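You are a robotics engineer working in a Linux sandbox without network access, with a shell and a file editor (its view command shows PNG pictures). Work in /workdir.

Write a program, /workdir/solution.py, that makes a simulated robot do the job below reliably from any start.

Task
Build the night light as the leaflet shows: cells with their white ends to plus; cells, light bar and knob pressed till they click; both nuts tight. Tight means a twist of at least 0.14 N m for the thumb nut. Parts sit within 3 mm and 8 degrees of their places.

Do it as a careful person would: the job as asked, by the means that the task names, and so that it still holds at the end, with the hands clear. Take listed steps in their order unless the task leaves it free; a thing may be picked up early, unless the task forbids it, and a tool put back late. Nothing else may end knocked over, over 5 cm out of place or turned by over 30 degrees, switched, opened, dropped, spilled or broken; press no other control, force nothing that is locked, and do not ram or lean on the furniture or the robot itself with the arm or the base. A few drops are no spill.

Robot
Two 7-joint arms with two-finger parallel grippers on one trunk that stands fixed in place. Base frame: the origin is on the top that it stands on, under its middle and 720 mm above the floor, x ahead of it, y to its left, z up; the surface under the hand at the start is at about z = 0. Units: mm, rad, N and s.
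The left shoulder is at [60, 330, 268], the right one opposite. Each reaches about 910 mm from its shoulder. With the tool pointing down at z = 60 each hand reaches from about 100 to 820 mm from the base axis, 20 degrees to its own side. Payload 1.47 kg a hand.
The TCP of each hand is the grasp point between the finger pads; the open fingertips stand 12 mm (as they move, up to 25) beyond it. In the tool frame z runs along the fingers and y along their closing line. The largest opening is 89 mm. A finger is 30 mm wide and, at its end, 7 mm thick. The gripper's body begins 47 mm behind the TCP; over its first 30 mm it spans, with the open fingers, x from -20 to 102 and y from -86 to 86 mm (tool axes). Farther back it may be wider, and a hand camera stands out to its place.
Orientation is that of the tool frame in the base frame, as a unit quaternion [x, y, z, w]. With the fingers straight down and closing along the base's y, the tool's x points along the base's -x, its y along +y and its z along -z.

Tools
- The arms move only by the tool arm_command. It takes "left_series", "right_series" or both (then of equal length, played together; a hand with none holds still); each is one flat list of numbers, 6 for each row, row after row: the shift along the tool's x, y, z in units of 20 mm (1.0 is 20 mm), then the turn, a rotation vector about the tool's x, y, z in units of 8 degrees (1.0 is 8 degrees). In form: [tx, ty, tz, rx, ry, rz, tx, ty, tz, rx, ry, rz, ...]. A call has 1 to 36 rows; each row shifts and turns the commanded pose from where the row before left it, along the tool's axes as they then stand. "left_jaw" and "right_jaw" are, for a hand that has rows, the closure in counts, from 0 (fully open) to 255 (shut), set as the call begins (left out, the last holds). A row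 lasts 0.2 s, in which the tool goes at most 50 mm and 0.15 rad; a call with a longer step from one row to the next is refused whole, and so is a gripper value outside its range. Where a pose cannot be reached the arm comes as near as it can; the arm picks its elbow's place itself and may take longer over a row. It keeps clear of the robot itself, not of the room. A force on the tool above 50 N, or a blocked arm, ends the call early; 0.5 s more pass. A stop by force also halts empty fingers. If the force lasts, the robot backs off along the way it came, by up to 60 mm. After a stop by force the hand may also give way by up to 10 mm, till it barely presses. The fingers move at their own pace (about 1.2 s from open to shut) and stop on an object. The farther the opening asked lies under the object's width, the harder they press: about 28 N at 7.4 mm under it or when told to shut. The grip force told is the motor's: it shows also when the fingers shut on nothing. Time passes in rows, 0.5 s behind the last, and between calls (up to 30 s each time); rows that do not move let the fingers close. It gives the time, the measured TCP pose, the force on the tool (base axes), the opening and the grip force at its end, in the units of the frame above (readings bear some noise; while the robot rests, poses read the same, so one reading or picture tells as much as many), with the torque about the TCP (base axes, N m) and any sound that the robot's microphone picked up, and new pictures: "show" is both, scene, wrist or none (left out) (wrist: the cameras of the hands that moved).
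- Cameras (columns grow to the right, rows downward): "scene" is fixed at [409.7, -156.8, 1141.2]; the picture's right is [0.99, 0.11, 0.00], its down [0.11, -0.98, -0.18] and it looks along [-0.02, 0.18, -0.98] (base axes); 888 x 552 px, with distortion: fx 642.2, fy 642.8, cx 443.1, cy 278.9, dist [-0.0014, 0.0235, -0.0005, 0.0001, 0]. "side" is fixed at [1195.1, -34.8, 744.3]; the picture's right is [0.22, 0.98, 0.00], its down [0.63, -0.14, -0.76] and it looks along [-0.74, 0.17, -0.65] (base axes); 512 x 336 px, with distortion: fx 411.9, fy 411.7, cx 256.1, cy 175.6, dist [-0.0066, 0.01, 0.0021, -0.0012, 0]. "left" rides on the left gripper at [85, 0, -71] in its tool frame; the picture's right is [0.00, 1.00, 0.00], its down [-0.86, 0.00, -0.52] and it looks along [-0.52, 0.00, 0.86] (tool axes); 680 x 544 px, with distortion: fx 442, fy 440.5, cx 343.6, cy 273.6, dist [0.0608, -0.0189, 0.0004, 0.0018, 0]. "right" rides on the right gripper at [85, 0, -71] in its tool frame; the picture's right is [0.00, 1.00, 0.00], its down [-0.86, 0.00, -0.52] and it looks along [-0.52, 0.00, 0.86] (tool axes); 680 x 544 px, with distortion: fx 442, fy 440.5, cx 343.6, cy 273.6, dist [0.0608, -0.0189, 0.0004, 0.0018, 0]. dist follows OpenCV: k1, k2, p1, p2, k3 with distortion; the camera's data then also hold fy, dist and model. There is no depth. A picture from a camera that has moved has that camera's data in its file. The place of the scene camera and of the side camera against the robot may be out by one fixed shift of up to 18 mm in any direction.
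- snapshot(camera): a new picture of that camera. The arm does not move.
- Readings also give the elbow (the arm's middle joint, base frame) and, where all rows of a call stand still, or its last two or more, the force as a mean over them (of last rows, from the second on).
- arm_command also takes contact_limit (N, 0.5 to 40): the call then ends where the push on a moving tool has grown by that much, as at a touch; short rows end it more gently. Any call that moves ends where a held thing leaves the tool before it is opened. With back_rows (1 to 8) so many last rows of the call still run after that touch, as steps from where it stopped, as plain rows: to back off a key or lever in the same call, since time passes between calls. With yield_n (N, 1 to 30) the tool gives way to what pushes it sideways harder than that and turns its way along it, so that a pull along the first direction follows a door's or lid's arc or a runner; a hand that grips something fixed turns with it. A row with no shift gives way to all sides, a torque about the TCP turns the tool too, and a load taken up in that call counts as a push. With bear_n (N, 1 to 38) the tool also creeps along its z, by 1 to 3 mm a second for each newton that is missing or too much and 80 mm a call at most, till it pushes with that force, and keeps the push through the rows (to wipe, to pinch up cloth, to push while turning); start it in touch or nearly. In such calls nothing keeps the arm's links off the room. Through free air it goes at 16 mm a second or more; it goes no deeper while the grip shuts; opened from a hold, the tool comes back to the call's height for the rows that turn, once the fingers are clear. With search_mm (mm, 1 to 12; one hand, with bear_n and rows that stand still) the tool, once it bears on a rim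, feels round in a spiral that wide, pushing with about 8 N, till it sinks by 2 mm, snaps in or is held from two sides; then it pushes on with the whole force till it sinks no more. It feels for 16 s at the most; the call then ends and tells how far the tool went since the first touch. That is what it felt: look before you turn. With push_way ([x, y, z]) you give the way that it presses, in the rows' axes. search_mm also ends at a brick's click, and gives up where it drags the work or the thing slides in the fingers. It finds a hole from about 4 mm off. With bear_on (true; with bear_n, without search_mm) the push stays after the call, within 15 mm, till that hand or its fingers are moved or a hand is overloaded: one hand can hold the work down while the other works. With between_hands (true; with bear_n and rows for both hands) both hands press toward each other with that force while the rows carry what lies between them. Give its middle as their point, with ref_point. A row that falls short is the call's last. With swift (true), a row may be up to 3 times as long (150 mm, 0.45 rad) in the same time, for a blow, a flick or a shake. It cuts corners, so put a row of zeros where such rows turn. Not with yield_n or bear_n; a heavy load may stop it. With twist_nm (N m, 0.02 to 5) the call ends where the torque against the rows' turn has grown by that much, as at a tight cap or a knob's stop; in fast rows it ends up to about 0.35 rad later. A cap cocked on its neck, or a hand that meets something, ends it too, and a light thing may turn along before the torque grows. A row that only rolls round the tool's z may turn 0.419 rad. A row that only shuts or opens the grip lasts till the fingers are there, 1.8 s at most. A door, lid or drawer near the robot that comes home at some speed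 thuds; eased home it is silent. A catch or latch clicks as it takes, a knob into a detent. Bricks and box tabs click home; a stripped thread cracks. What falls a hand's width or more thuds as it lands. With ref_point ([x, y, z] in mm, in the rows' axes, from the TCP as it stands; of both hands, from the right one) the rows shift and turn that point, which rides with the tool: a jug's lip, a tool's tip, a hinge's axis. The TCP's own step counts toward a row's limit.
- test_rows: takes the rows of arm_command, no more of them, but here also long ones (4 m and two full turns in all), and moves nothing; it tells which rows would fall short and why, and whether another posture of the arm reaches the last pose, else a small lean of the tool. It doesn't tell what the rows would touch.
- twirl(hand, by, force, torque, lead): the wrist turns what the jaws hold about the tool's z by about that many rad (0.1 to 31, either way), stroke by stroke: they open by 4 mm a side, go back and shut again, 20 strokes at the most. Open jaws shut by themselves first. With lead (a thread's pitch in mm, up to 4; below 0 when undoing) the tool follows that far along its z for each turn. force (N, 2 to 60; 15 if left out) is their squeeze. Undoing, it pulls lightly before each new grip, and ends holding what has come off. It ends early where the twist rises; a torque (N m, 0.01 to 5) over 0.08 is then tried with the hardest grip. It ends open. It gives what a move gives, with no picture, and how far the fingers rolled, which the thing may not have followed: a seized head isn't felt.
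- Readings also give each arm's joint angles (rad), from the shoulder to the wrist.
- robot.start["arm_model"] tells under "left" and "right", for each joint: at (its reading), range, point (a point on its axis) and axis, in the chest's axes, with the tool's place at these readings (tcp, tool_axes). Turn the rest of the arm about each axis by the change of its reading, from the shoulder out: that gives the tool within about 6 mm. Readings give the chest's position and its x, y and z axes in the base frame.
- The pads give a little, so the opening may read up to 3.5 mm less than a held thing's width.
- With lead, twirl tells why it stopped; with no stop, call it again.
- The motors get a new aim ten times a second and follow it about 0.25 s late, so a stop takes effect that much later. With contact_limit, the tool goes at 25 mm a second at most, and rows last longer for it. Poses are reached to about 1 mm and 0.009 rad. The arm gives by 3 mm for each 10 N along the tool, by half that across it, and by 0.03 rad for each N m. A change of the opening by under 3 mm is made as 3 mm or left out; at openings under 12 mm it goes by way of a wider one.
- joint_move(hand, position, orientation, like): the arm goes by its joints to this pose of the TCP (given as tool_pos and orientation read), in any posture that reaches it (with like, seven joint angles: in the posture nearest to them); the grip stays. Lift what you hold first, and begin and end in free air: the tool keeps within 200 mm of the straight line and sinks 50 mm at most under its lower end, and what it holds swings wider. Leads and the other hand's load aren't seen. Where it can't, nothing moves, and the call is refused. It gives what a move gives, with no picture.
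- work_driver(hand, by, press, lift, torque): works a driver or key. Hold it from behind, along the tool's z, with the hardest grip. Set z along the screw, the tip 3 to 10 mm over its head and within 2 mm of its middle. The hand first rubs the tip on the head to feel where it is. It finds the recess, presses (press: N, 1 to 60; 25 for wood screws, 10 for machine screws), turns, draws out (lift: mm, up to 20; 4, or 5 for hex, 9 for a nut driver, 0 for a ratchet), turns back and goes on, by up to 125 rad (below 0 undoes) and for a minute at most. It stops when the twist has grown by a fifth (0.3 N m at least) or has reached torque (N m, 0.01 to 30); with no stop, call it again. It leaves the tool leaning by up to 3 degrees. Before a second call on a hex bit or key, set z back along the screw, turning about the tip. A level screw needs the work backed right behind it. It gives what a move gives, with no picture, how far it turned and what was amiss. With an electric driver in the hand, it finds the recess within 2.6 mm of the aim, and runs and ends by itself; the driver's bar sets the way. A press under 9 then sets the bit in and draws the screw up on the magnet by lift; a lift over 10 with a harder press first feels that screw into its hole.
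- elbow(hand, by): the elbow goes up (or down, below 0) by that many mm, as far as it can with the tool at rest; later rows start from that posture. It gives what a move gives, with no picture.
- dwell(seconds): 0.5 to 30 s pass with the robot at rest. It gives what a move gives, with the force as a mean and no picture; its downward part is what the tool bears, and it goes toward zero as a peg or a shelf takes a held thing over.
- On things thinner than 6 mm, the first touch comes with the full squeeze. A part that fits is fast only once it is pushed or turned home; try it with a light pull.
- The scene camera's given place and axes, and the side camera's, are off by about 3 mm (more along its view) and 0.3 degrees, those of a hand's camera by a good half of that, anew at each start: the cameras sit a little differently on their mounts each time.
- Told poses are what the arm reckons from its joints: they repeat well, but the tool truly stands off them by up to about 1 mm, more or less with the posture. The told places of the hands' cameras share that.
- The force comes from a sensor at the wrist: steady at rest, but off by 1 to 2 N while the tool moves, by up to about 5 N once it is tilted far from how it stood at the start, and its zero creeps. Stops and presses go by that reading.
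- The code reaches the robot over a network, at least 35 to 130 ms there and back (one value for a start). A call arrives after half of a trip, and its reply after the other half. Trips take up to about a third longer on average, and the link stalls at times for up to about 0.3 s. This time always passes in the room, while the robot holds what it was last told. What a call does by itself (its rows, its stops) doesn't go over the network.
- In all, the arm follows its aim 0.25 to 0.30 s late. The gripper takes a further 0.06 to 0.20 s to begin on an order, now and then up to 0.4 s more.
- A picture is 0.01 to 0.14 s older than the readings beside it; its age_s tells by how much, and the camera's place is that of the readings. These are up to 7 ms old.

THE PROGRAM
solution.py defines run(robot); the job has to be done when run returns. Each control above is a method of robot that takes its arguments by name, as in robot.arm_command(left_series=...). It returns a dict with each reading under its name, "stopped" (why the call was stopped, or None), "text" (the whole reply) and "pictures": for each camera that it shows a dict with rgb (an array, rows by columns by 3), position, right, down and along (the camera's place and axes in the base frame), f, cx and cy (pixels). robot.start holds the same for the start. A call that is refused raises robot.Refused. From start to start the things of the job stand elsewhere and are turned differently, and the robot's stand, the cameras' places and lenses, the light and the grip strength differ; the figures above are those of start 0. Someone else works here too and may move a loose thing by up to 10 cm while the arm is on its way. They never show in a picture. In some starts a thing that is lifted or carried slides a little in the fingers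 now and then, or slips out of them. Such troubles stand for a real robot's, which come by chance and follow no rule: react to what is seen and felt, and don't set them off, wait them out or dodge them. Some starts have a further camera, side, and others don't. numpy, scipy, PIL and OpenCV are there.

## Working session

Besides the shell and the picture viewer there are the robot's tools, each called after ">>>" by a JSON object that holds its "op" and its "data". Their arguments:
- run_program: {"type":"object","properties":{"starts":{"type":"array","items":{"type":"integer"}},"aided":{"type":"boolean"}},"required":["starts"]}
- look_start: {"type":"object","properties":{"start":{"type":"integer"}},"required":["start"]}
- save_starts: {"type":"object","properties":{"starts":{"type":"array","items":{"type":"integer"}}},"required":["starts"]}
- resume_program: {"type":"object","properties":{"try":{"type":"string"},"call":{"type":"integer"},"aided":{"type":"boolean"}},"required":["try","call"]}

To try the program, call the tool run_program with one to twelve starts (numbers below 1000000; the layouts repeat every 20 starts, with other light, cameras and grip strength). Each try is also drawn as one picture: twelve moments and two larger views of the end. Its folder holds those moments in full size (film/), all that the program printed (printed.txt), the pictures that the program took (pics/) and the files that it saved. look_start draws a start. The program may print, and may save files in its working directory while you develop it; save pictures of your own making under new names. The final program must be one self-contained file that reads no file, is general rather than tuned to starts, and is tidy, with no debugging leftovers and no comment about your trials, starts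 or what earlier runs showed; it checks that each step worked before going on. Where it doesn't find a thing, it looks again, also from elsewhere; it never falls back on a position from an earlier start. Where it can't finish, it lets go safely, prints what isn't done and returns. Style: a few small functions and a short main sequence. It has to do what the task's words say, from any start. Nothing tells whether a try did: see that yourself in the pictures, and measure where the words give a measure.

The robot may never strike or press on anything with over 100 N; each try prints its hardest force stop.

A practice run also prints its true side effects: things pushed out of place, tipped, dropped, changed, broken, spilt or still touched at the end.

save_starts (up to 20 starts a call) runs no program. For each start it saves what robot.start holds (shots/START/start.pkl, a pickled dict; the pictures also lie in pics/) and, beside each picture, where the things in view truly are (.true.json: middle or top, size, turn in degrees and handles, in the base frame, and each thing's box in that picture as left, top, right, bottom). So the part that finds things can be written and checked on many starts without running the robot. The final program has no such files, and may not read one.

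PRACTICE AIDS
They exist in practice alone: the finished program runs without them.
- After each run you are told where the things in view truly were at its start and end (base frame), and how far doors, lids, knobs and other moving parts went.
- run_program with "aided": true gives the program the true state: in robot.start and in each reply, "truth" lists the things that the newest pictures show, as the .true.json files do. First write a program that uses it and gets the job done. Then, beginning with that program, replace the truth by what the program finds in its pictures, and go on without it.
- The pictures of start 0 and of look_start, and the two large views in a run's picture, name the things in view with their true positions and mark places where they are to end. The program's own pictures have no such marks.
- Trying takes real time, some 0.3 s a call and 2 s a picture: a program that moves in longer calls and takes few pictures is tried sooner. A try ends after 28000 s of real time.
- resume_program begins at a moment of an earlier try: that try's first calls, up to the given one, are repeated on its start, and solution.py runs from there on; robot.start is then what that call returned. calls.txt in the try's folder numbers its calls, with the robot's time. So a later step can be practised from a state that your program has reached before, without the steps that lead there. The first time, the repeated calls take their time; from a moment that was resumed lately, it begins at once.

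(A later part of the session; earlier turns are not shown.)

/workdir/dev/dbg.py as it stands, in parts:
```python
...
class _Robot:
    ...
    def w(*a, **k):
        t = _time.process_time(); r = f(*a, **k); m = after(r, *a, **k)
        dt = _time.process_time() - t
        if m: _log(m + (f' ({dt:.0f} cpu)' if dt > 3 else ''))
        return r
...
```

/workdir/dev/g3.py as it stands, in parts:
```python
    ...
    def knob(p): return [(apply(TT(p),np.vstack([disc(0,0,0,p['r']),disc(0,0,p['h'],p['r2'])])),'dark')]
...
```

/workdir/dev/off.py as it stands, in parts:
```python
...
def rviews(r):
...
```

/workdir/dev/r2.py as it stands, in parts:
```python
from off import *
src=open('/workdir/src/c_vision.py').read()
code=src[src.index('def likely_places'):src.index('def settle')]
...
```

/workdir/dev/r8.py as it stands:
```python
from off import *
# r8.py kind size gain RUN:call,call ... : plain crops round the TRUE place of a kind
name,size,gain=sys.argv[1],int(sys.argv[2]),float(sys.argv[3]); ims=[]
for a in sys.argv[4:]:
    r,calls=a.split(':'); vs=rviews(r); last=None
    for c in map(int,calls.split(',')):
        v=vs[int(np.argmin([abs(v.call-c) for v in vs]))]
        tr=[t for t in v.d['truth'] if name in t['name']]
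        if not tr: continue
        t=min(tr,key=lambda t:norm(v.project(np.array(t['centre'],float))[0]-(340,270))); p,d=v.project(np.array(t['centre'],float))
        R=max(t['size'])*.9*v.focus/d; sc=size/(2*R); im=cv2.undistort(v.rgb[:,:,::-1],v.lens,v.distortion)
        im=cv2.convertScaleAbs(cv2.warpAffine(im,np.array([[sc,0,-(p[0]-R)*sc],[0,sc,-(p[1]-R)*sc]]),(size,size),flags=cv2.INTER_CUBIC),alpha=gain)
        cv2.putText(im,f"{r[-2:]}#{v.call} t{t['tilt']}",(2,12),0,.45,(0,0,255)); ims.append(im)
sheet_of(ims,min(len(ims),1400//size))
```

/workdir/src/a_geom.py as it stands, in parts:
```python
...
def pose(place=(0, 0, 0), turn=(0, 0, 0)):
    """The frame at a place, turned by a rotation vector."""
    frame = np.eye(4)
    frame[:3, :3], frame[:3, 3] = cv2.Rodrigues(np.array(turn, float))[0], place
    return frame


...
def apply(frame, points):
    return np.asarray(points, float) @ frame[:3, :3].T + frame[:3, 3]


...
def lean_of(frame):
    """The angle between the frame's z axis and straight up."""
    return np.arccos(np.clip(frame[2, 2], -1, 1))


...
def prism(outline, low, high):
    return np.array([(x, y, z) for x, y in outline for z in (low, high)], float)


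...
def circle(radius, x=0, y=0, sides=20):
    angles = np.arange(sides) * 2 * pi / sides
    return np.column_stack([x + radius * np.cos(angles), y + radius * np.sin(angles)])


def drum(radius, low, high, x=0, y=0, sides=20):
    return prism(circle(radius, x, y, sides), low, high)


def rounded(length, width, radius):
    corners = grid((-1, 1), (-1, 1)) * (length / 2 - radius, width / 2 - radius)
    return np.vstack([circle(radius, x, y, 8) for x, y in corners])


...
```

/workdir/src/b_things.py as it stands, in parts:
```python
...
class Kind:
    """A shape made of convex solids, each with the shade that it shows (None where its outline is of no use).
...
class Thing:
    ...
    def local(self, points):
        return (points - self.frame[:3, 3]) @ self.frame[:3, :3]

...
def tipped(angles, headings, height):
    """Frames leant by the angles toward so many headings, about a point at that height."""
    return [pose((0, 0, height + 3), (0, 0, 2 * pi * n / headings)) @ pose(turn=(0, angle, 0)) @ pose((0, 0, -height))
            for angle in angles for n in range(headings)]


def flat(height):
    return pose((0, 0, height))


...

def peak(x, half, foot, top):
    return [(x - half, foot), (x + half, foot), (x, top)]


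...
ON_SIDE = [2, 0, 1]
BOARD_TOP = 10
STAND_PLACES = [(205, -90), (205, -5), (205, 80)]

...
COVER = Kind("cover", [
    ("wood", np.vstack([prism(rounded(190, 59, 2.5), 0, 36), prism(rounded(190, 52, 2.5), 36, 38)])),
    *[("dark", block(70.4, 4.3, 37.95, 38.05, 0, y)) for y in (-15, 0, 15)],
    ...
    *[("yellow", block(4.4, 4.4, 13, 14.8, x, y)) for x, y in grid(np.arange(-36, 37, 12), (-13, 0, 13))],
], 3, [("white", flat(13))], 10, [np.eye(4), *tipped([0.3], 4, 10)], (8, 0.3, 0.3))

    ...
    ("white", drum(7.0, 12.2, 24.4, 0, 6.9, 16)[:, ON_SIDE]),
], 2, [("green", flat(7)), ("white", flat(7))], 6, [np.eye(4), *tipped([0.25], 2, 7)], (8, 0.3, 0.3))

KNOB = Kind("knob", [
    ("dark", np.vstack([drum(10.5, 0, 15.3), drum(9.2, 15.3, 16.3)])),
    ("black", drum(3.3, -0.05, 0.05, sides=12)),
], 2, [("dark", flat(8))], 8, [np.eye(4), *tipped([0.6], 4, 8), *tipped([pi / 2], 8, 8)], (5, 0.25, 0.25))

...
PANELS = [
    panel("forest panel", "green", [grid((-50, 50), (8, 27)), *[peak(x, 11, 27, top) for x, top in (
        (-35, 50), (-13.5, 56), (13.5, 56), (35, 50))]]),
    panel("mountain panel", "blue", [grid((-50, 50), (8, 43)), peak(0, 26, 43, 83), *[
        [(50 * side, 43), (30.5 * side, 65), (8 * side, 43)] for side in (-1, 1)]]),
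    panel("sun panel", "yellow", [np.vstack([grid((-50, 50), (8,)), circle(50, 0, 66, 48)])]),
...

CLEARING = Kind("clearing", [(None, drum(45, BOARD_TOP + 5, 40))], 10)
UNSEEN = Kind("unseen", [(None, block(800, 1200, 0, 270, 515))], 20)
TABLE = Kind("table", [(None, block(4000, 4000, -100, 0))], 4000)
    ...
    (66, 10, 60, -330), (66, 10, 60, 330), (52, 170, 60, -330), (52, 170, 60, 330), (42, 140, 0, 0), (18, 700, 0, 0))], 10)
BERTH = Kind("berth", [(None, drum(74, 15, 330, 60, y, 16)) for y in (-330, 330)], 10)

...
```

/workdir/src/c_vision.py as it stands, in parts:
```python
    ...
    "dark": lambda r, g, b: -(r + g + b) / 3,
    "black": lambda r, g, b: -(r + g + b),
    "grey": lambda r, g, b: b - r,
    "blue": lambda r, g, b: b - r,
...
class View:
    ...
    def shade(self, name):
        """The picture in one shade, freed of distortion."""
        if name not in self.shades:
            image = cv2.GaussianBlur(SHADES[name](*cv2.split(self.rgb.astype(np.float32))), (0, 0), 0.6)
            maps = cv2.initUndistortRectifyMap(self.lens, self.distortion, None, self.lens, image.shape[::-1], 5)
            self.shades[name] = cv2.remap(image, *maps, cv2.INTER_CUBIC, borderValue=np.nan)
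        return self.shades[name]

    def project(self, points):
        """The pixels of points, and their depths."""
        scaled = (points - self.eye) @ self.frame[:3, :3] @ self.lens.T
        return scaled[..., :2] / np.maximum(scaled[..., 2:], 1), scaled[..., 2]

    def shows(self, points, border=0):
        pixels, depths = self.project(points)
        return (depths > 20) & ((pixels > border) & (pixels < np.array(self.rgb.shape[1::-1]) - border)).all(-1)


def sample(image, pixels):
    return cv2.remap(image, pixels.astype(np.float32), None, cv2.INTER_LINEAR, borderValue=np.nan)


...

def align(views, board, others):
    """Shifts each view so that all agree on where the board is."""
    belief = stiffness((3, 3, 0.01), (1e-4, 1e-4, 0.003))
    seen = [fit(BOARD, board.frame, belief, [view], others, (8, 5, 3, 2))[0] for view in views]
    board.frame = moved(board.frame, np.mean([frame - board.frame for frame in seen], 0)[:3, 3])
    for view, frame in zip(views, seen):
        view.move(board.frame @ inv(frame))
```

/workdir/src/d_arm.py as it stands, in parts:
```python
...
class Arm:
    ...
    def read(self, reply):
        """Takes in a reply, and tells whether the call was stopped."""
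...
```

```bash
cd /workdir; for d in runs/01[0-5]*; do echo "$d picks $(grep -c picked $d/log.txt) done $(grep -c DONE $d/log.txt) :: $(grep 'slipped' $d/log.txt | tr '\n' ';')"; done; grep -n "held\|picked" runs/015_start75/log.txt | cut -c1-170 | tail -30
```

```text
runs/010_start12 picks 0 done 0 :: 
runs/010_start13 picks 0 done 0 :: 
runs/011_start13 picks 2 done 1 :: 
runs/011_start19 picks 1 done 0 :: 
runs/012_start56 picks 3 done 1 :: 
runs/012_start59 picks 4 done 4 :: 
runs/012_start61 picks 3 done 3 :: #175 316s !!! TROUBLE the cover slipped out of the fingers;
runs/012_start63 picks 4 done 4 :: 
runs/013_start44 picks 0 done 0 :: 
runs/014_start44 picks 1 done 1 :: 
runs/014_start45 picks 9 done 6 :: 
runs/014_start56 picks 14 done 10 :: #470 804s !!! TROUBLE the knob slipped out of the fingers;#647 1071s !!! TROUBLE the knob slipped out of the fingers;
runs/014_start59 picks 12 done 9 :: 
runs/014_start61 picks 7 done 6 :: 
runs/015_start44 picks 1 done 1 :: 
runs/015_start45 picks 7 done 6 :: 
runs/015_start59 picks 13 done 9 :: #36 75s !!! TROUBLE the cell slipped out of the fingers;#231 370s !!! TROUBLE the thumb nut slipped out of the fingers;
runs/015_start61 picks 11 done 9 :: #89 161s !!! TROUBLE the cell slipped out of the fingers;#574 1072s !!! TROUBLE the sun panel slipped out of the fingers;
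runs/015_start62 picks 10 done 10 :: 
runs/015_start66 picks 12 done 10 :: 
runs/015_start74 picks 15 done 6 :: 
runs/015_start75 picks 12 done 8 :: #32 73s !!! TROUBLE the cell slipped out of the fingers;#619 1143s !!! TROUBLE the knob slipped out of the fingers;
210:#220 382s picked cover last look 0.87 [356.0 98.6 28.8] yaw 74.7 lean 0.7 in tool [-0.1 0.0 18.5] gap 57.6 F [0.3 0.0 -1.5]
212:#222 384s   held 0.63 in tool [-0.4 0.1 18.1] turn [0.1 -0.1 -0.0] [395.1 31.3 118.4] yaw 44.5 lean 0.1 | d [1.1 0.3 0.4] yaw 45 tilt 1
215:#224 387s   held 0.70 in tool [-0.4 0.0 18.0] turn [0.1 0.1 -0.1] [426.7 -0.7 101.9] yaw 44.5 lean 0.2 | d [0.7 0.3 -0.1] yaw 45 tilt 1
237:#248 429s picked thumb nut last look 0.60 [255.4 -85.1 28.0] yaw 81.9 lean 0.0 in tool [-0.6 0.0 22.2] gap 21.2 F [0.1 -0.4 0.2]
239:#250 431s   held 0.56 in tool [-0.0 0.0 21.5] turn [0.0 -0.4 0.0] [335.7 -91.7 107.1] yaw -45.7 lean 0.4 | d [0.7 -0.7 0.1] yaw 67 tilt 0
242:#252 433s   held 0.58 in tool [0.4 0.0 21.1] turn [0.0 -0.6 0.0] [368.4 -57.9 90.6] yaw -46.3 lean 0.2 | d [1.4 -0.9 0.6] yaw 66 tilt 1
327:#374 706s picked thumb nut last look 0.59 [209.2 -131.0 27.5] yaw 143.2 lean 0.1 in tool [-0.7 -0.0 23.6] gap 21.2 F [0.2 -0.3 0.1]
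329:#377 709s   held 0.55 in tool [-0.4 -0.0 22.7] turn [-0.0 -0.4 -0.0] [511.2 96.5 106.4] yaw -31.2 lean 0.4 | d [1.2 0.5 -0.6] yaw 80 tilt 0
332:#379 711s   held 0.55 in tool [-0.2 -0.1 22.3] turn [-0.0 -0.7 -0.0] [484.0 57.1 90.3] yaw -30.3 lean 0.1 | d [1.0 0.1 -0.7] yaw 81 tilt 1
345:#389 724s   held 0.56 in tool [0.0 -0.2 22.0] turn [-0.0 -0.9 0.0] [484.4 56.8 89.9] yaw -30.3 lean 0.1 | d [1.4 -0.2 -0.1] yaw 81 tilt 1
358:#399 736s   held 0.57 in tool [0.2 -0.2 21.8] turn [-0.0 -1.1 0.0] [484.5 57.3 89.4] yaw -30.3 lean 0.3 | d [1.5 -0.7 0.4] yaw 81 tilt 1
371:#409 748s   held 0.56 in tool [0.3 -0.2 21.7] turn [-0.0 -1.2 0.0] [484.2 57.1 89.6] yaw -30.3 lean 0.1 | d [2.2 0.1 0.6] yaw 81 tilt 1
384:#420 762s   held 0.56 in tool [0.4 -0.2 21.6] turn [-0.0 -1.3 0.0] [484.3 57.1 89.1] yaw -30.3 lean 0.1 | d [1.3 0.1 0.1] yaw 81 tilt 1
397:#430 774s   held 0.56 in tool [0.4 -0.2 21.5] turn [-0.0 -1.3 0.0] [483.9 57.3 89.6] yaw -30.3 lean 0.1 | d [1.9 -0.7 0.6] yaw 81 tilt 1
410:#443 789s   held 0.56 in tool [0.4 -0.3 21.5] turn [-0.0 -1.4 0.0] [483.6 57.2 89.7] yaw -30.3 lean 0.1 | d [1.6 0.2 0.7] yaw 80 tilt 1
441:#477 843s picked thumb nut last look 0.59 [210.2 -131.4 28.3] yaw 123.1 lean 1.5 in tool [0.1 0.0 23.5] gap 21.6 F [-0.1 0.4 -0.2]
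443:#480 848s   held 0.45 in tool [0.1 0.0 23.1] turn [0.0 -0.0 0.0] [477.0 102.0 106.1] yaw 13.7 lean 0.1 | d [1.0 -0.0 0.1] yaw 118 tilt 2
446:#482 850s   held 0.40 in tool [0.2 0.0 22.9] turn [0.0 -0.0 -0.0] [486.8 58.2 89.5] yaw 13.7 lean 0.1 | d [0.8 0.2 0.5] yaw 118 tilt 2
535:#600 1113s picked knob last look 0.76 [208.7 38.1 12.5] yaw -45.9 lean 34.8 in tool [8.1 -0.0 21.4] gap 21.2 F [0.0 -0.5 -0.4]
550:#619 1143s     >> stopped in row 5 (left hand): the held thing left the tool; the commanded pose is now the measured one
568:#644 1182s picked knob last look 0.85 [330.9 54.3 16.8] yaw -104.5 lean 0.9 in tool [-0.1 0.0 21.9] gap 20.9 F [0.2 0.0 0.1]
570:#648 1187s   held 0.58 in tool [0.6 -0.0 21.3] turn [0.0 -0.0 -0.0] [493.3 -3.8 72.5] yaw -46.3 lean 0.3 | d [1.3 0.2 -0.5] yaw -45 tilt 1
573:#650 1189s   held 0.19 in tool [-0.5 -0.0 20.7] turn [-0.0 0.0 -0.0] [458.9 -32.9 56.8] yaw -45.7 lean 0.1 | d [-0.1 1.1 -0.2] yaw -45 tilt 1
613:#688 1252s picked forest panel last look 0.90 [626.8 89.4 37.7] yaw 44.8 lean 0.3 in tool [-0.2 0.0 15.3] gap 4.0 F [0.1 -0.1 -0.2]
615:#691 1257s   held 0.82 in tool [-0.6 -0.0 13.6] turn [-0.1 0.0 -0.1] [405.0 21.2 122.5] yaw 44.0 lean 0.3 | d [1.0 0.2 1.5] yaw 44 tilt 0
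618:#693 1259s   held 0.86 in tool [-0.7 -0.0 13.4] turn [-0.1 0.0 -0.1] [436.1 -10.8 105.3] yaw 44.1 lean 0.3 | d [1.1 0.2 2.3] yaw 44 tilt 0
639:#713 1292s picked mountain panel last look 0.93 [565.9 148.6 51.8] yaw 44.8 lean 0.2 in tool [0.0 -0.0 44.2] gap 4.0 F [-0.1 -0.2 -0.1]
641:#716 1296s   held 0.90 in tool [-0.1 0.1 43.6] turn [0.0 0.0 0.0] [396.0 32.2 134.6] yaw 44.0 lean 0.0 | d [1.0 0.2 3.6] yaw 44 tilt 1
644:#718 1298s   held 0.88 in tool [-0.0 -0.0 43.4] turn [0.0 0.0 0.1] [426.6 -0.3 118.8] yaw 44.0 lean 0.0 | d [1.6 0.7 3.8] yaw 44 tilt 1
657:#730 1313s   held 0.86 in tool [0.2 0.1 44.7] turn [0.0 -0.0 0.1] [426.6 -0.5 116.2] yaw 43.9 lean 0.1 | d [0.6 0.5 6.2] yaw 44 tilt 1
```

```bash
cd /workdir; grep -n -B8 -A12 "slipped" runs/015_start61/log.txt | cut -c1-200 | tail -60
```

```text
80-#80 147s   refit cell n2 0.87 [476.8 -242.3 7.1] yaw 125.9 lean 8.1 | d [-0.2 -0.3 0.1] yaw 126 tilt 18
81-#80 147s seat? cell inf miss [-25.1 -314.1 -23.8]
82-#80 147s plan cell direct 0.7 right gap 27 grip [0.0 0.0 28.7] z [0.00 -0.00 -1.00] tool z [-0.00 0.00 -1.00]
83-#82 151s    go r [477 -243 74] q [0.2 0.1 0.1 2.4 -0.0 0.6 -2.0] links 34
84-#84 153s    reach err [0.0 0.1 -0.6] r [476.9 -242.4 44.3] gap 26.6 F [0.0 0.0 0.0] Mz 0.01
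85-#85 155s    touch False r [476.8 -242.4 29.9] gap 26.6 F [-0.3 -0.3 -0.2] Mz 0.0
86-#88 160s picked cell last look 0.81 [476.8 -242.3 7.1] yaw 126.1 lean 0.3 in tool [-0.0 0.0 22.8] gap 14.0 F [-0.1 -0.1 -0.4]
87-#89 161s     >> stopped (right hand): the held thing left the tool; the commanded pose is now the measured one
88:#89 161s !!! TROUBLE the cell slipped out of the fingers
89-#92 166s    go r [471 101 190] q [0.8 0.5 -0.0 1.5 0.0 1.1 -2.3] links 45
90-#94 174s    go r [520 53 190] q [0.7 0.5 -0.0 1.5 0.0 1.1 2.3] links 45
91-#95 174s   refit board n2 0.72 [489.2 101.4 13.4] yaw 89.9 lean 0.0 | d [-0.8 1.4 -0.6] yaw 90 tilt 0
92-#95 174s   refit light bar n2 0.74 [551.4 -50.4 21.2] yaw 161.8 lean 1.0 | d [0.4 0.6 0.2] yaw 162 tilt 1
93-#95 174s   refit base n2 0.61 [519.5 102.1 39.4] yaw 89.9 lean 0.0 | d [-0.5 0.1 0.4] yaw 90 tilt 0
94-#98 178s    go r [475 -247 86] q [0.3 0.1 -0.1 2.4 0.0 0.7 2.3] links 45
95-#100 182s    go r [503 -256 81] q [0.4 0.3 -0.3 2.1 0.3 1.0 0.4] links 45
96-#101 183s   refit board n2 0.29 [490.4 102.5 13.3] yaw 89.7 lean 0.0 | d [0.4 2.5 -0.7] yaw 90 tilt 0
97-#101 183s   refit cell n2 0.84 [476.7 -242.2 7.4] yaw 126.0 lean 0.9 | d [-0.3 -0.2 0.4] yaw 126 tilt 18
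98-#101 183s seat? cell inf miss [-24.8 -314.8 -23.9]
99-#101 183s plan cell direct 1.1 right gap 27 grip [0.0 0.0 28.7] z [0.00 -0.00 -1.00] tool z [-0.00 -0.00 -1.00]
100-#103 189s    go r [477 -242 74] q [0.2 0.1 0.0 2.4 -0.0 0.6 -2.0] links 36
--
492-#562 1054s   refit sun panel n2 0.94 [409.3 304.9 67.8] yaw 90.1 lean 0.0 | d [-0.7 -0.1 -0.2] yaw 90 tilt 0
493-#562 1054s seat? sun panel inf miss [-75.7 204.4 -39.8]
494-#562 1054s plan sun panel direct 0.5 left gap 17 grip [-0.0 -0.0 115.9] z [0.00 0.00 -1.00] tool z [-0.00 -0.00 -1.00]
495-#564 1057s    go l [409 305 171] q [0.4 -0.3 -0.3 2.5 -0.1 0.9 -1.4] links 43
496-#569 1062s    reach err [0.1 -0.7 -0.2] l [409.8 304.1 151.4] gap 16.9 F [0.0 0.0 0.0] Mz -0.01
497-#570 1066s    touch False l [409.6 305.0 125.8] gap 16.9 F [0.0 -0.3 0.0] Mz -0.01
498-#573 1071s picked sun panel last look 0.94 [409.3 304.9 67.7] yaw 90.0 lean 0.3 in tool [0.2 0.0 58.1] gap 4.0 F [0.1 -0.3 -0.4]
499-#574 1072s     >> stopped (left hand): the held thing left the tool; the commanded pose is now the measured one
500:#574 1072s !!! TROUBLE the sun panel slipped out of the fingers
501-#575 1074s    go l [493 58 189] q [0.6 0.2 0.0 1.9 0.0 1.0 -1.5] links 45
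502-#577 1077s    go l [560 76 189] q [0.5 0.3 -0.0 1.7 0.0 1.1 -0.1] links 45
503-#578 1078s   refit board n2 0.64 [489.6 100.0 12.6] yaw 90.1 lean 0.0 | d [-0.4 -0.0 -1.4] yaw 90 tilt 0
504-#578 1078s   refit base n2 0.61 [518.1 100.9 38.9] yaw 89.6 lean 0.0 | d [0.1 0.9 -0.1] yaw 90 tilt 0
505-#579 1080s    go l [465 86 187] q [0.5 0.1 0.0 2.1 -0.0 1.0 0.0] links 45
506-#581 1083s    go l [425 75 187] q [0.5 -0.0 0.1 2.2 0.0 1.0 -1.5] links 45
507-#582 1084s   refit board n2 0.68 [489.5 99.0 12.7] yaw 90.0 lean 0.0 | d [-0.5 -1.0 -1.3] yaw 90 tilt 0
508-#582 1084s   refit base n2 0.61 [517.7 100.1 38.6] yaw 89.9 lean 0.0 | d [-0.3 0.1 -0.4] yaw 90 tilt 0
509-#582 1084s   refit sun panel n2 0.06 [438.6 101.1 68.1] yaw 91.5 lean 0.4 | d [33.6 -34.9 56.1] yaw 90 tilt 90
510-#582 1084s search sun panel 0.22 [405.4 99.5 68.0] yaw 177.0 lean 0.5 | d [0.4 -36.5 56.0] yaw 90 tilt 90
511-#584 1089s    go l [260 470 420] q [0.6 -1.0 -0.5 2.0 -0.4 2.0 0.7] links 45
512-#585 1092s    go r [250 -130 430] q [1.2 -0.6 0.1 2.1 -0.5 1.8 1.7] links 45
```

```bash
cd /workdir; grep -n "knob" runs/015_start74/log.txt | cut -c1-190 | tail -42; grep -n "knob" runs/015_start45/log.txt | cut -c1-190 | head -24
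```

```text
21:#15 29s search knob 0.80 [102.6 -63.4 9.8] yaw -46.1 lean 92.0 | d [1.6 -0.4 -1.2] yaw -136 tilt 90
519:#551 1035s   refit knob n2 0.73 [102.9 -63.3 10.7] yaw -44.0 lean 90.1 | d [1.9 -0.3 -0.3] yaw -136 tilt 90
522:#558 1049s   refit knob n4 0.55 [102.2 -63.3 10.6] yaw 132.5 lean 93.7 | d [1.2 -0.3 -0.4] yaw -136 tilt 90
523:#558 1049s seat? knob inf miss [-356.7 -33.6 -20.4]
524:#558 1049s plan knob direct inf 
525:#558 1049s plan knob detour 4.1 left gap 34 grip [-22.7 0.0 8.3] z [0.93 -0.00 -0.36] tool z [-0.28 0.31 -0.91]
529:#570 1068s picked knob last look 0.75 [103.1 -63.5 10.6] yaw 132.6 lean 93.7 in tool [7.8 0.0 21.4] gap 21.6 F [0.3 -0.1 -0.2]
538:#583 1090s   refit knob n2 0.77 [322.0 34.7 19.9] yaw -84.0 lean 3.0 | d [0.0 -0.3 1.9] yaw 179 tilt 180
539:#583 1090s seat? knob inf miss [-136.9 64.4 -11.1]
540:#583 1090s plan knob direct 0.4 left gap 34 grip [4.0 0.0 30.3] z [0.00 -0.00 -1.00] tool z [-0.00 0.05 -1.00]
544:#591 1105s picked knob last look 0.80 [321.8 34.5 19.9] yaw 94.8 lean 3.0 in tool [-4.0 -0.0 23.2] gap 21.6 F [0.0 0.1 -0.4]
639:#665 1193s !!! TROUBLE the knob does not go in
652:#682 1217s   refit knob n2 0.16 [316.4 41.8 24.5] yaw 130.8 lean 90.0 | d [-5.6 6.8 6.5] yaw 177 tilt 180
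653:#682 1217s search knob 0.73 [322.2 35.0 20.0] yaw 5.4 lean 2.0 | d [0.2 0.0 2.0] yaw 177 tilt 180
657:#686 1224s   refit knob n2 0.79 [322.1 35.0 19.8] yaw 6.1 lean 2.5 | d [0.1 -0.0 1.8] yaw 177 tilt 180
658:#686 1224s seat? knob inf miss [-136.9 64.4 -11.6]
659:#686 1224s plan knob direct 0.8 left gap 34 grip [4.0 0.0 30.3] z [0.00 -0.00 -1.00] tool z [-0.03 0.03 -1.00]
663:#694 1237s picked knob last look 0.81 [322.2 34.9 19.8] yaw 133.4 lean 2.5 in tool [-4.2 -0.0 22.0] gap 21.3 F [-0.2 -0.4 0.2]
758:#769 1327s !!! TROUBLE the knob does not go in
771:#786 1354s   refit knob n2 0.76 [320.2 36.0 19.9] yaw -39.6 lean 0.4 | d [0.2 0.0 1.9] yaw -176 tilt 180
772:#786 1354s seat? knob inf miss [-138.9 65.7 -11.7]
773:#786 1354s plan knob direct 0.8 left gap 34 grip [4.0 0.0 30.3] z [0.00 -0.00 -1.00] tool z [-0.01 0.00 -1.00]
777:#794 1368s picked knob last look 0.74 [320.5 36.0 19.9] yaw 139.2 lean 0.4 in tool [-4.5 -0.0 21.9] gap 21.3 F [0.3 0.0 -0.1]
872:#872 1461s !!! TROUBLE the knob does not go in
885:#892 1490s   refit knob n2 0.73 [319.0 36.4 19.9] yaw -15.8 lean 2.3 | d [0.0 0.4 1.9] yaw -170 tilt 180
886:#892 1490s seat? knob inf miss [-140.0 66.3 -11.1]
887:#892 1490s plan knob direct 1.5 left gap 34 grip [0.0 0.0 30.3] z [0.00 -0.00 -1.00] tool z [0.04 0.01 -1.00]
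891:#900 1504s picked knob last look 0.79 [319.2 36.5 19.9] yaw 8.2 lean 2.3 in tool [-0.0 -0.0 23.2] gap 21.6 F [0.2 0.0 -0.2]
986:#977 1597s !!! TROUBLE the knob does not go in
999:#996 1623s   refit knob n2 0.21 [314.7 40.6 23.0] yaw -50.5 lean 94.2 | d [-1.3 2.6 5.0] yaw 179 tilt 180
1000:#996 1623s search knob 0.74 [316.5 38.6 19.6] yaw -5.2 lean 1.3 | d [0.5 0.6 1.6] yaw 179 tilt 180
1004:#1000 1635s   refit knob n2 0.71 [316.5 38.5 19.5] yaw -7.0 lean 0.9 | d [0.5 0.5 1.5] yaw 179 tilt 180
1005:#1000 1635s seat? knob inf miss [-142.0 68.1 -11.9]
1006:#1000 1635s plan knob direct 2.2 left gap 34 grip [8.0 0.0 30.3] z [0.00 -0.00 -1.00] tool z [-0.01 0.01 -1.00]
1010:#1008 1653s picked knob last look 0.78 [316.3 38.8 19.6] yaw 124.8 lean 1.0 in tool [-8.1 -0.0 21.8] gap 21.6 F [0.0 -0.4 -0.2]
1105:#1085 1744s !!! TROUBLE the knob does not go in
1118:#1102 1768s   refit knob n2 0.81 [316.5 39.0 19.6] yaw -15.8 lean 2.0 | d [0.5 -0.0 1.6] yaw -179 tilt 180
1119:#1102 1768s seat? knob inf miss [-141.8 68.7 -11.4]
1120:#1102 1768s plan knob direct 1.9 left gap 34 grip [4.0 0.0 30.3] z [0.00 -0.00 -1.00] tool z [0.02 0.03 -1.00]
1124:#1110 1784s picked knob last look 0.73 [316.6 38.9 19.6] yaw 59.9 lean 2.0 in tool [-4.5 0.0 22.5] gap 20.7 F [-0.4 0.0 -0.2]
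1219:#1191 1881s !!! TROUBLE the knob does not go in
1225:#1200 1894s !!! TROUBLE the knob could not be put in its place
21:#14 26s search knob 0.80 [661.4 -212.0 11.3] yaw 172.3 lean 87.8 | d [-1.6 1.0 0.3] yaw -98 tilt 90
372:#451 885s   refit knob n2 0.74 [663.0 -212.7 10.8] yaw -7.8 lean 89.0 | d [0.0 0.3 -0.2] yaw -98 tilt 90
375:#455 891s   refit knob n4 0.73 [663.2 -212.7 10.8] yaw 171.1 lean 90.6 | d [0.2 0.3 -0.2] yaw -98 tilt 90
376:#455 891s seat? knob inf miss [115.7 -211.5 -20.4]
377:#455 891s plan knob direct inf 
378:#455 891s plan knob detour 8.9 right gap 34 grip [-21.5 0.0 15.4] z [1.00 0.00 0.03] tool z [0.02 -0.00 -1.00]
382:#466 909s picked knob last look 0.74 [663.2 -212.7 10.8] yaw 171.0 lean 90.7 in tool [-8.3 0.0 21.1] gap 21.6 F [0.0 0.1 -0.3]
391:#482 935s   refit knob n2 0.41 [396.5 5.7 25.1] yaw -12.2 lean 51.2 | d [4.5 -0.3 7.1] yaw -49 tilt 0
392:#482 935s search knob 0.00 [490.0 40.0 18.1] yaw -0.0 lean 0.0 | d [98.0 34.0 0.1] yaw -49 tilt 0
398:#496 957s search knob 0.77 [478.0 -86.1 18.6] yaw 0.4 lean 4.7 | d [86.0 -92.1 0.6] yaw -49 tilt 0
403:#501 967s   refit knob n2 0.63 [477.3 -85.6 18.9] yaw -0.2 lean 4.4 | d [85.3 -91.6 0.9] yaw -49 tilt 0
404:#501 967s seat? knob inf miss [-70.0 -84.5 -12.6]
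405:#501 967s plan knob direct inf 
406:#501 967s plan knob detour inf  (6 cpu)
407:#501 967s !!! TROUBLE no grip was found for the knob
411:#505 980s   refit knob n2 0.75 [479.9 -85.3 18.5] yaw 113.1 lean 3.8 | d [87.9 -91.3 0.5] yaw -49 tilt 0
417:#509 990s   refit knob n2 0.66 [478.8 -86.8 19.4] yaw 126.4 lean 13.0 | d [86.8 -92.8 1.4] yaw -49 tilt 0
418:#509 990s seat? knob inf miss [-68.7 -86.0 -11.8]
419:#509 990s plan knob direct inf 
420:#509 990s plan knob detour inf  (6 cpu)
421:#509 990s !!! TROUBLE no grip was found for the knob
425:#513 1002s   refit knob n2 0.00 [478.8 -86.8 19.4] yaw 91.4 lean 13.0 | d [86.8 -92.8 1.4] yaw -49 tilt 0
431:#517 1008s   refit knob n2 0.68 [480.0 -86.0 15.8] yaw 177.2 lean 92.7 | d [88.0 -92.0 -2.2] yaw -49 tilt 0
434:#521 1023s   refit knob n4 0.72 [480.5 -85.6 14.3] yaw -2.8 lean 94.6 | d [88.5 -91.6 -3.7] yaw -49 tilt 0
```

```bash
cd /workdir; python dev/r8.py knob 200 2.5 015_start74:548,551,554,558,580,583,686 015_start45:448,451,453,455,479,482 015_start75:590,595,640,638 014_start56:460,462,480,485 015_start62:470,474 015_start66:500,510 015_start59:500,510,520
```

```text
(no output)
```

View /workdir/v/a.png

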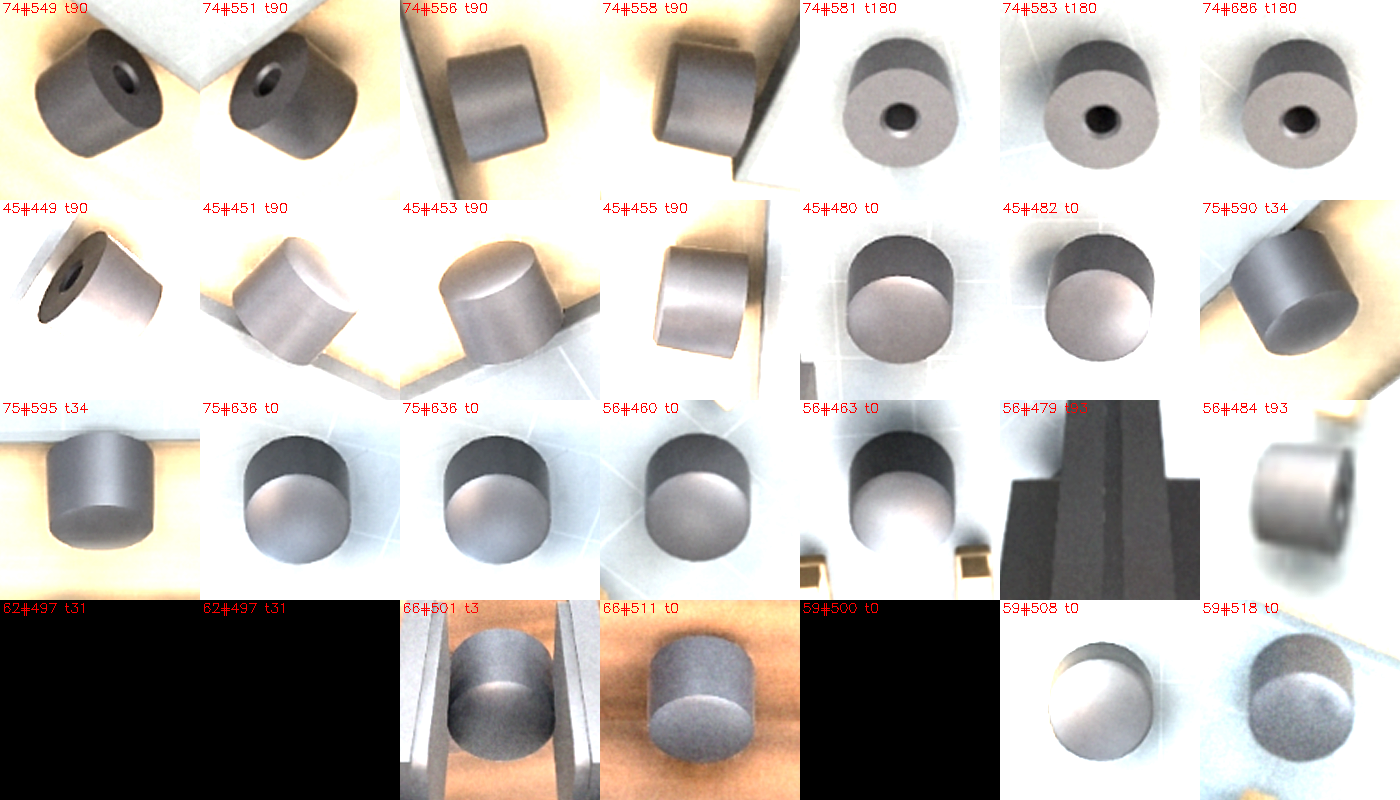

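```bash
cd /workdir; cp -r src v/src_before_ctx5; python - <<'EOF'
import re
def sub(path, old, new, n=1):
    s=open(path).read(); assert s.count(old)>=1, (path, old); open(path,'w').write(s.replace(old,new) if n==0 else s.replace(old,new,n))
B,C,D,E,F=[f'src/{x}.py' for x in ('b_things','c_vision','d_arm','e_bench','f_steps')]
sub(B,'''    """Frames leant by the angles toward so many headings, about a point at that height."""
    return [pose((0, 0, height + 3), (0, 0, 2 * pi * n / headings)) @ pose(turn=(0, angle, 0)) @ pose((0, 0, -height))
            for angle in angles for n in range(headings)]''','''    """Frames leant by the angles toward so many headings, about a point at that height."""
    return [pose((0, 0, height + 3), (-y, x, 0)) @ pose((0, 0, -height))
            for angle in angles for x, y in circle(angle, sides=headings)]''')
sub(B,'''def peak(x''','''def lying(kind):
    """A panel's shape when it has fallen flat."""
    solids = [(shade, apply(STAND_UP, corners)) for shade, corners in kind.solids]
    return Kind(kind.name, solids, 3, [(kind.shades[0], flat(4))], BOARD_TOP, [np.eye(4), *tipped([0.2], 4, 4)], LOOSELY)


def peak(x''')
sub(B,'''BOARD_TOP = 10
''','''STAND_UP = pose((0, 0, 2), (-pi / 2, 0, 0))
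LOOSELY = (8, 0.3, 0.3)
BOARD_TOP = 10
''')
sub(B,'10)], (8, 0.3, 0.3))','10)], LOOSELY)'); sub(B,'7)], (8, 0.3, 0.3))','7)], LOOSELY)')
sub(B,'prism(rounded(190, 59, 2.5), 0, 36), prism(rounded(190, 52, 2.5), 36, 38)','prism(rounded(190, 58.5, 2.5), 0, 37.3), prism(rounded(189, 57, 2.5), 37.3, 38)')
sub(B,'''    ("black", drum(3.3, -0.05, 0.05, sides=12)),
''','')
sub(C,'''    "black": lambda r, g, b: -(r + g + b),
''','')
sub(B,'''
CLEARING =''','''FALLEN = {kind: lying(kind) for kind in PANELS}
STANDING = {fallen: kind for kind, fallen in FALLEN.items()}

CLEARING =''')
sub(B,'''BERTH = Kind("berth", [(None, drum(74, 15, 330, 60, y, 16)) for y in (-330, 330)], 10)''','''BERTH = Kind("berth", [(None, drum(*size, 60, y, 16)) for size in ((74, 15, 330), (86, 60, 100)) for y in (-330, 330)], 10)''')
sub(C,'''def align(views''','''def hole_vote(knob, views):
    """Above 0 where the views show a hole in the knob's underside or none in its top; below 0 the other way round."""
    vote = 0
    for view, (height, side) in product(views, ((0, -1), (16, 1))):
        eye = knob.local(view.eye) - (0, 0, height)
        if side * eye[2] > 0.25 * norm(eye):
            rings = apply(knob.frame, [drum(radius, height, height) for radius in (1.5, 6.5)])
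            inner, outer = np.median(sample(view.shade("dark"), view.project(rings)[0]), 1)
            vote += side * np.nan_to_num(inner / outer - 0.8)
    return vote


def align(views''')
EOF
cat > dev/k1.py <<'EOF'
from off import *
for r in sys.argv[1:]:
    vs=rviews(r); out=[]
    for i,v in enumerate(vs[:-2]):
        tr=[t for t in v.d['truth'] or [] if 'knob' in t['name']]
        if not tr or v.d['held'] or v.d['gap']<5 and 0: continue
        c=np.array(tr[0]['centre'],float)
        if norm(v.eye-c)>260 or not v.shows(c,150): continue
        k=[t for w in vs[i+1:i+3] for t in w.things if t.kind is KNOB and norm(t.middle-c)<3]
        if not k: continue
        k=k[-1]; vote=hole_vote(k,[v])
        if vote: out.append(f"#{v.call} t{tr[0]['tilt']}/l{np.degrees(lean_of(k.frame)):.0f}:{vote:.2f}")
    print(r,*out)
EOF
python dev/k1.py 015_start74 015_start45 015_start75 014_start56 015_start62 015_start66 015_start59 015_start61 014_start59
```

```text
015_start74 #549 t90/l90:0.91 #551 t90/l90:0.20 #581 t180/l3:-0.51 #583 t180/l3:-0.64 #680 t180/l2:-0.61 #682 t180/l2:-0.55 #684 t180/l3:-0.56 #686 t180/l3:-0.58 #784 t180/l0:-0.69 #786 t180/l0:-0.50 #890 t180/l2:-0.66 #892 t180/l2:-0.49 #994 t180/l1:-0.65 #996 t180/l1:-0.30 #998 t180/l1:-0.64 #1000 t180/l1:-0.72 #1100 t180/l2:-0.13 #1102 t180/l2:-0.52
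015_start45 #449 t90/l89:0.05 #451 t90/l89:0.11 #453 t90/l91:0.11
015_start75 #586 t34/l35:0.17 #588 t34/l35:0.16 #590 t34/l35:0.09 #592 t34/l35:0.16 #609 t0/l2:0.21 #611 t0/l2:0.14 #614 t0/l2:0.14 #627 t0/l77:0.14 #631 t0/l1:0.20 #633 t0/l1:0.18 #657 t0/l4:0.11 #659 t0/l4:0.30 #673 t0/l5:0.25 #675 t0/l5:0.21 #699 t0/l5:0.28 #701 t0/l5:0.16 #742 t0/l5:0.14 #750 t0/l5:0.19 #752 t0/l5:0.29 #796 t0/l5:0.19 #798 t0/l5:0.21 #800 t0/l5:0.37 #804 t0/l5:0.15 #806 t0/l5:0.28 #808 t0/l5:0.27 #848 t0/l5:0.29 #866 t0/l5:0.15 #868 t0/l5:0.26 #870 t0/l5:0.30 #874 t0/l5:0.15 #876 t0/l5:0.21 #878 t0/l5:0.29 #974 t0/l5:0.28 #988 t0/l5:0.23
014_start56 #22 t0/l1:0.16 #24 t0/l1:0.41 #112 t0/l1:0.19 #126 t0/l1:0.19 #197 t0/l1:0.13 #199 t0/l1:0.35 #202 t0/l1:0.14 #458 t0/l1:0.52 #460 t0/l1:0.37 #503 t93/l84:0.30 #505 t93/l95:0.14 #507 t93/l95:0.12 #528 t0/l1:0.40 #530 t0/l1:0.39 #532 t0/l0:0.37 #534 t0/l0:0.18 #635 t0/l0:0.36 #637 t0/l0:0.08 #640 t0/l0:0.15 #655 t0/l0:0.17 #657 t0/l0:0.42 #689 t0/l0:0.21 #691 t0/l0:0.22 #696 t0/l0:0.28 #742 t0/l2:0.22 #744 t0/l2:0.19 #746 t0/l2:0.23 #748 t0/l2:0.24 #754 t0/l2:0.40 #756 t0/l2:0.21 #770 t0/l2:0.25 #772 t0/l2:0.28 #820 t0/l2:0.30 #822 t0/l2:0.14
015_start62 #503 t31/l33:0.26 #505 t31/l33:0.27 #507 t31/l32:0.22 #540 t0/l1:0.19 #542 t0/l1:0.29 #555 t0/l1:0.19 #557 t0/l1:0.28 #589 t0/l1:0.32 #591 t0/l1:0.15
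015_start66 #101 t0/l2:0.32 #360 t0/l2:0.05 #362 t0/l2:0.35 #487 t0/l3:0.28 #489 t0/l3:0.11 #511 t0/l6:0.18 #513 t0/l6:0.22 #527 t0/l9:0.12 #529 t0/l9:0.22 #552 t0/l9:0.27 #554 t0/l9:0.20
015_start59 #505 t0/l3:0.23 #508 t0/l3:0.25 #538 t0/l3:0.19 #540 t0/l3:0.18 #555 t0/l2:0.26 #557 t0/l2:0.39 #588 t0/l2:0.28 #590 t0/l2:0.19 #641 t0/l2:0.17 #655 t0/l2:0.27 #663 t0/l2:0.12 #691 t0/l2:0.13 #719 t0/l2:0.16 #755 t0/l2:0.14 #779 t0/l2:0.15 #830 t0/l2:0.15 #834 t0/l2:0.17 #865 t0/l2:0.38 #885 t0/l2:0.14 #889 t0/l2:0.16
015_start61 #348 t0/l2:0.18 #468 t0/l1:0.34 #470 t0/l1:0.13 #490 t0/l2:0.13 #492 t0/l2:0.25 #505 t0/l6:0.20 #507 t0/l6:0.10 #531 t0/l6:0.26 #533 t0/l6:0.14 #578 t0/l6:0.21 #624 t0/l6:0.20 #670 t0/l6:0.13 #764 t0/l6:0.15
014_start59 #354 t0/l2:0.22 #356 t0/l2:0.22 #402 t0/l0:0.15 #404 t0/l0:0.35 #410 t0/l3:0.32 #412 t0/l3:0.20 #426 t0/l1:0.28 #428 t0/l1:0.37 #487 t0/l2:0.34
```

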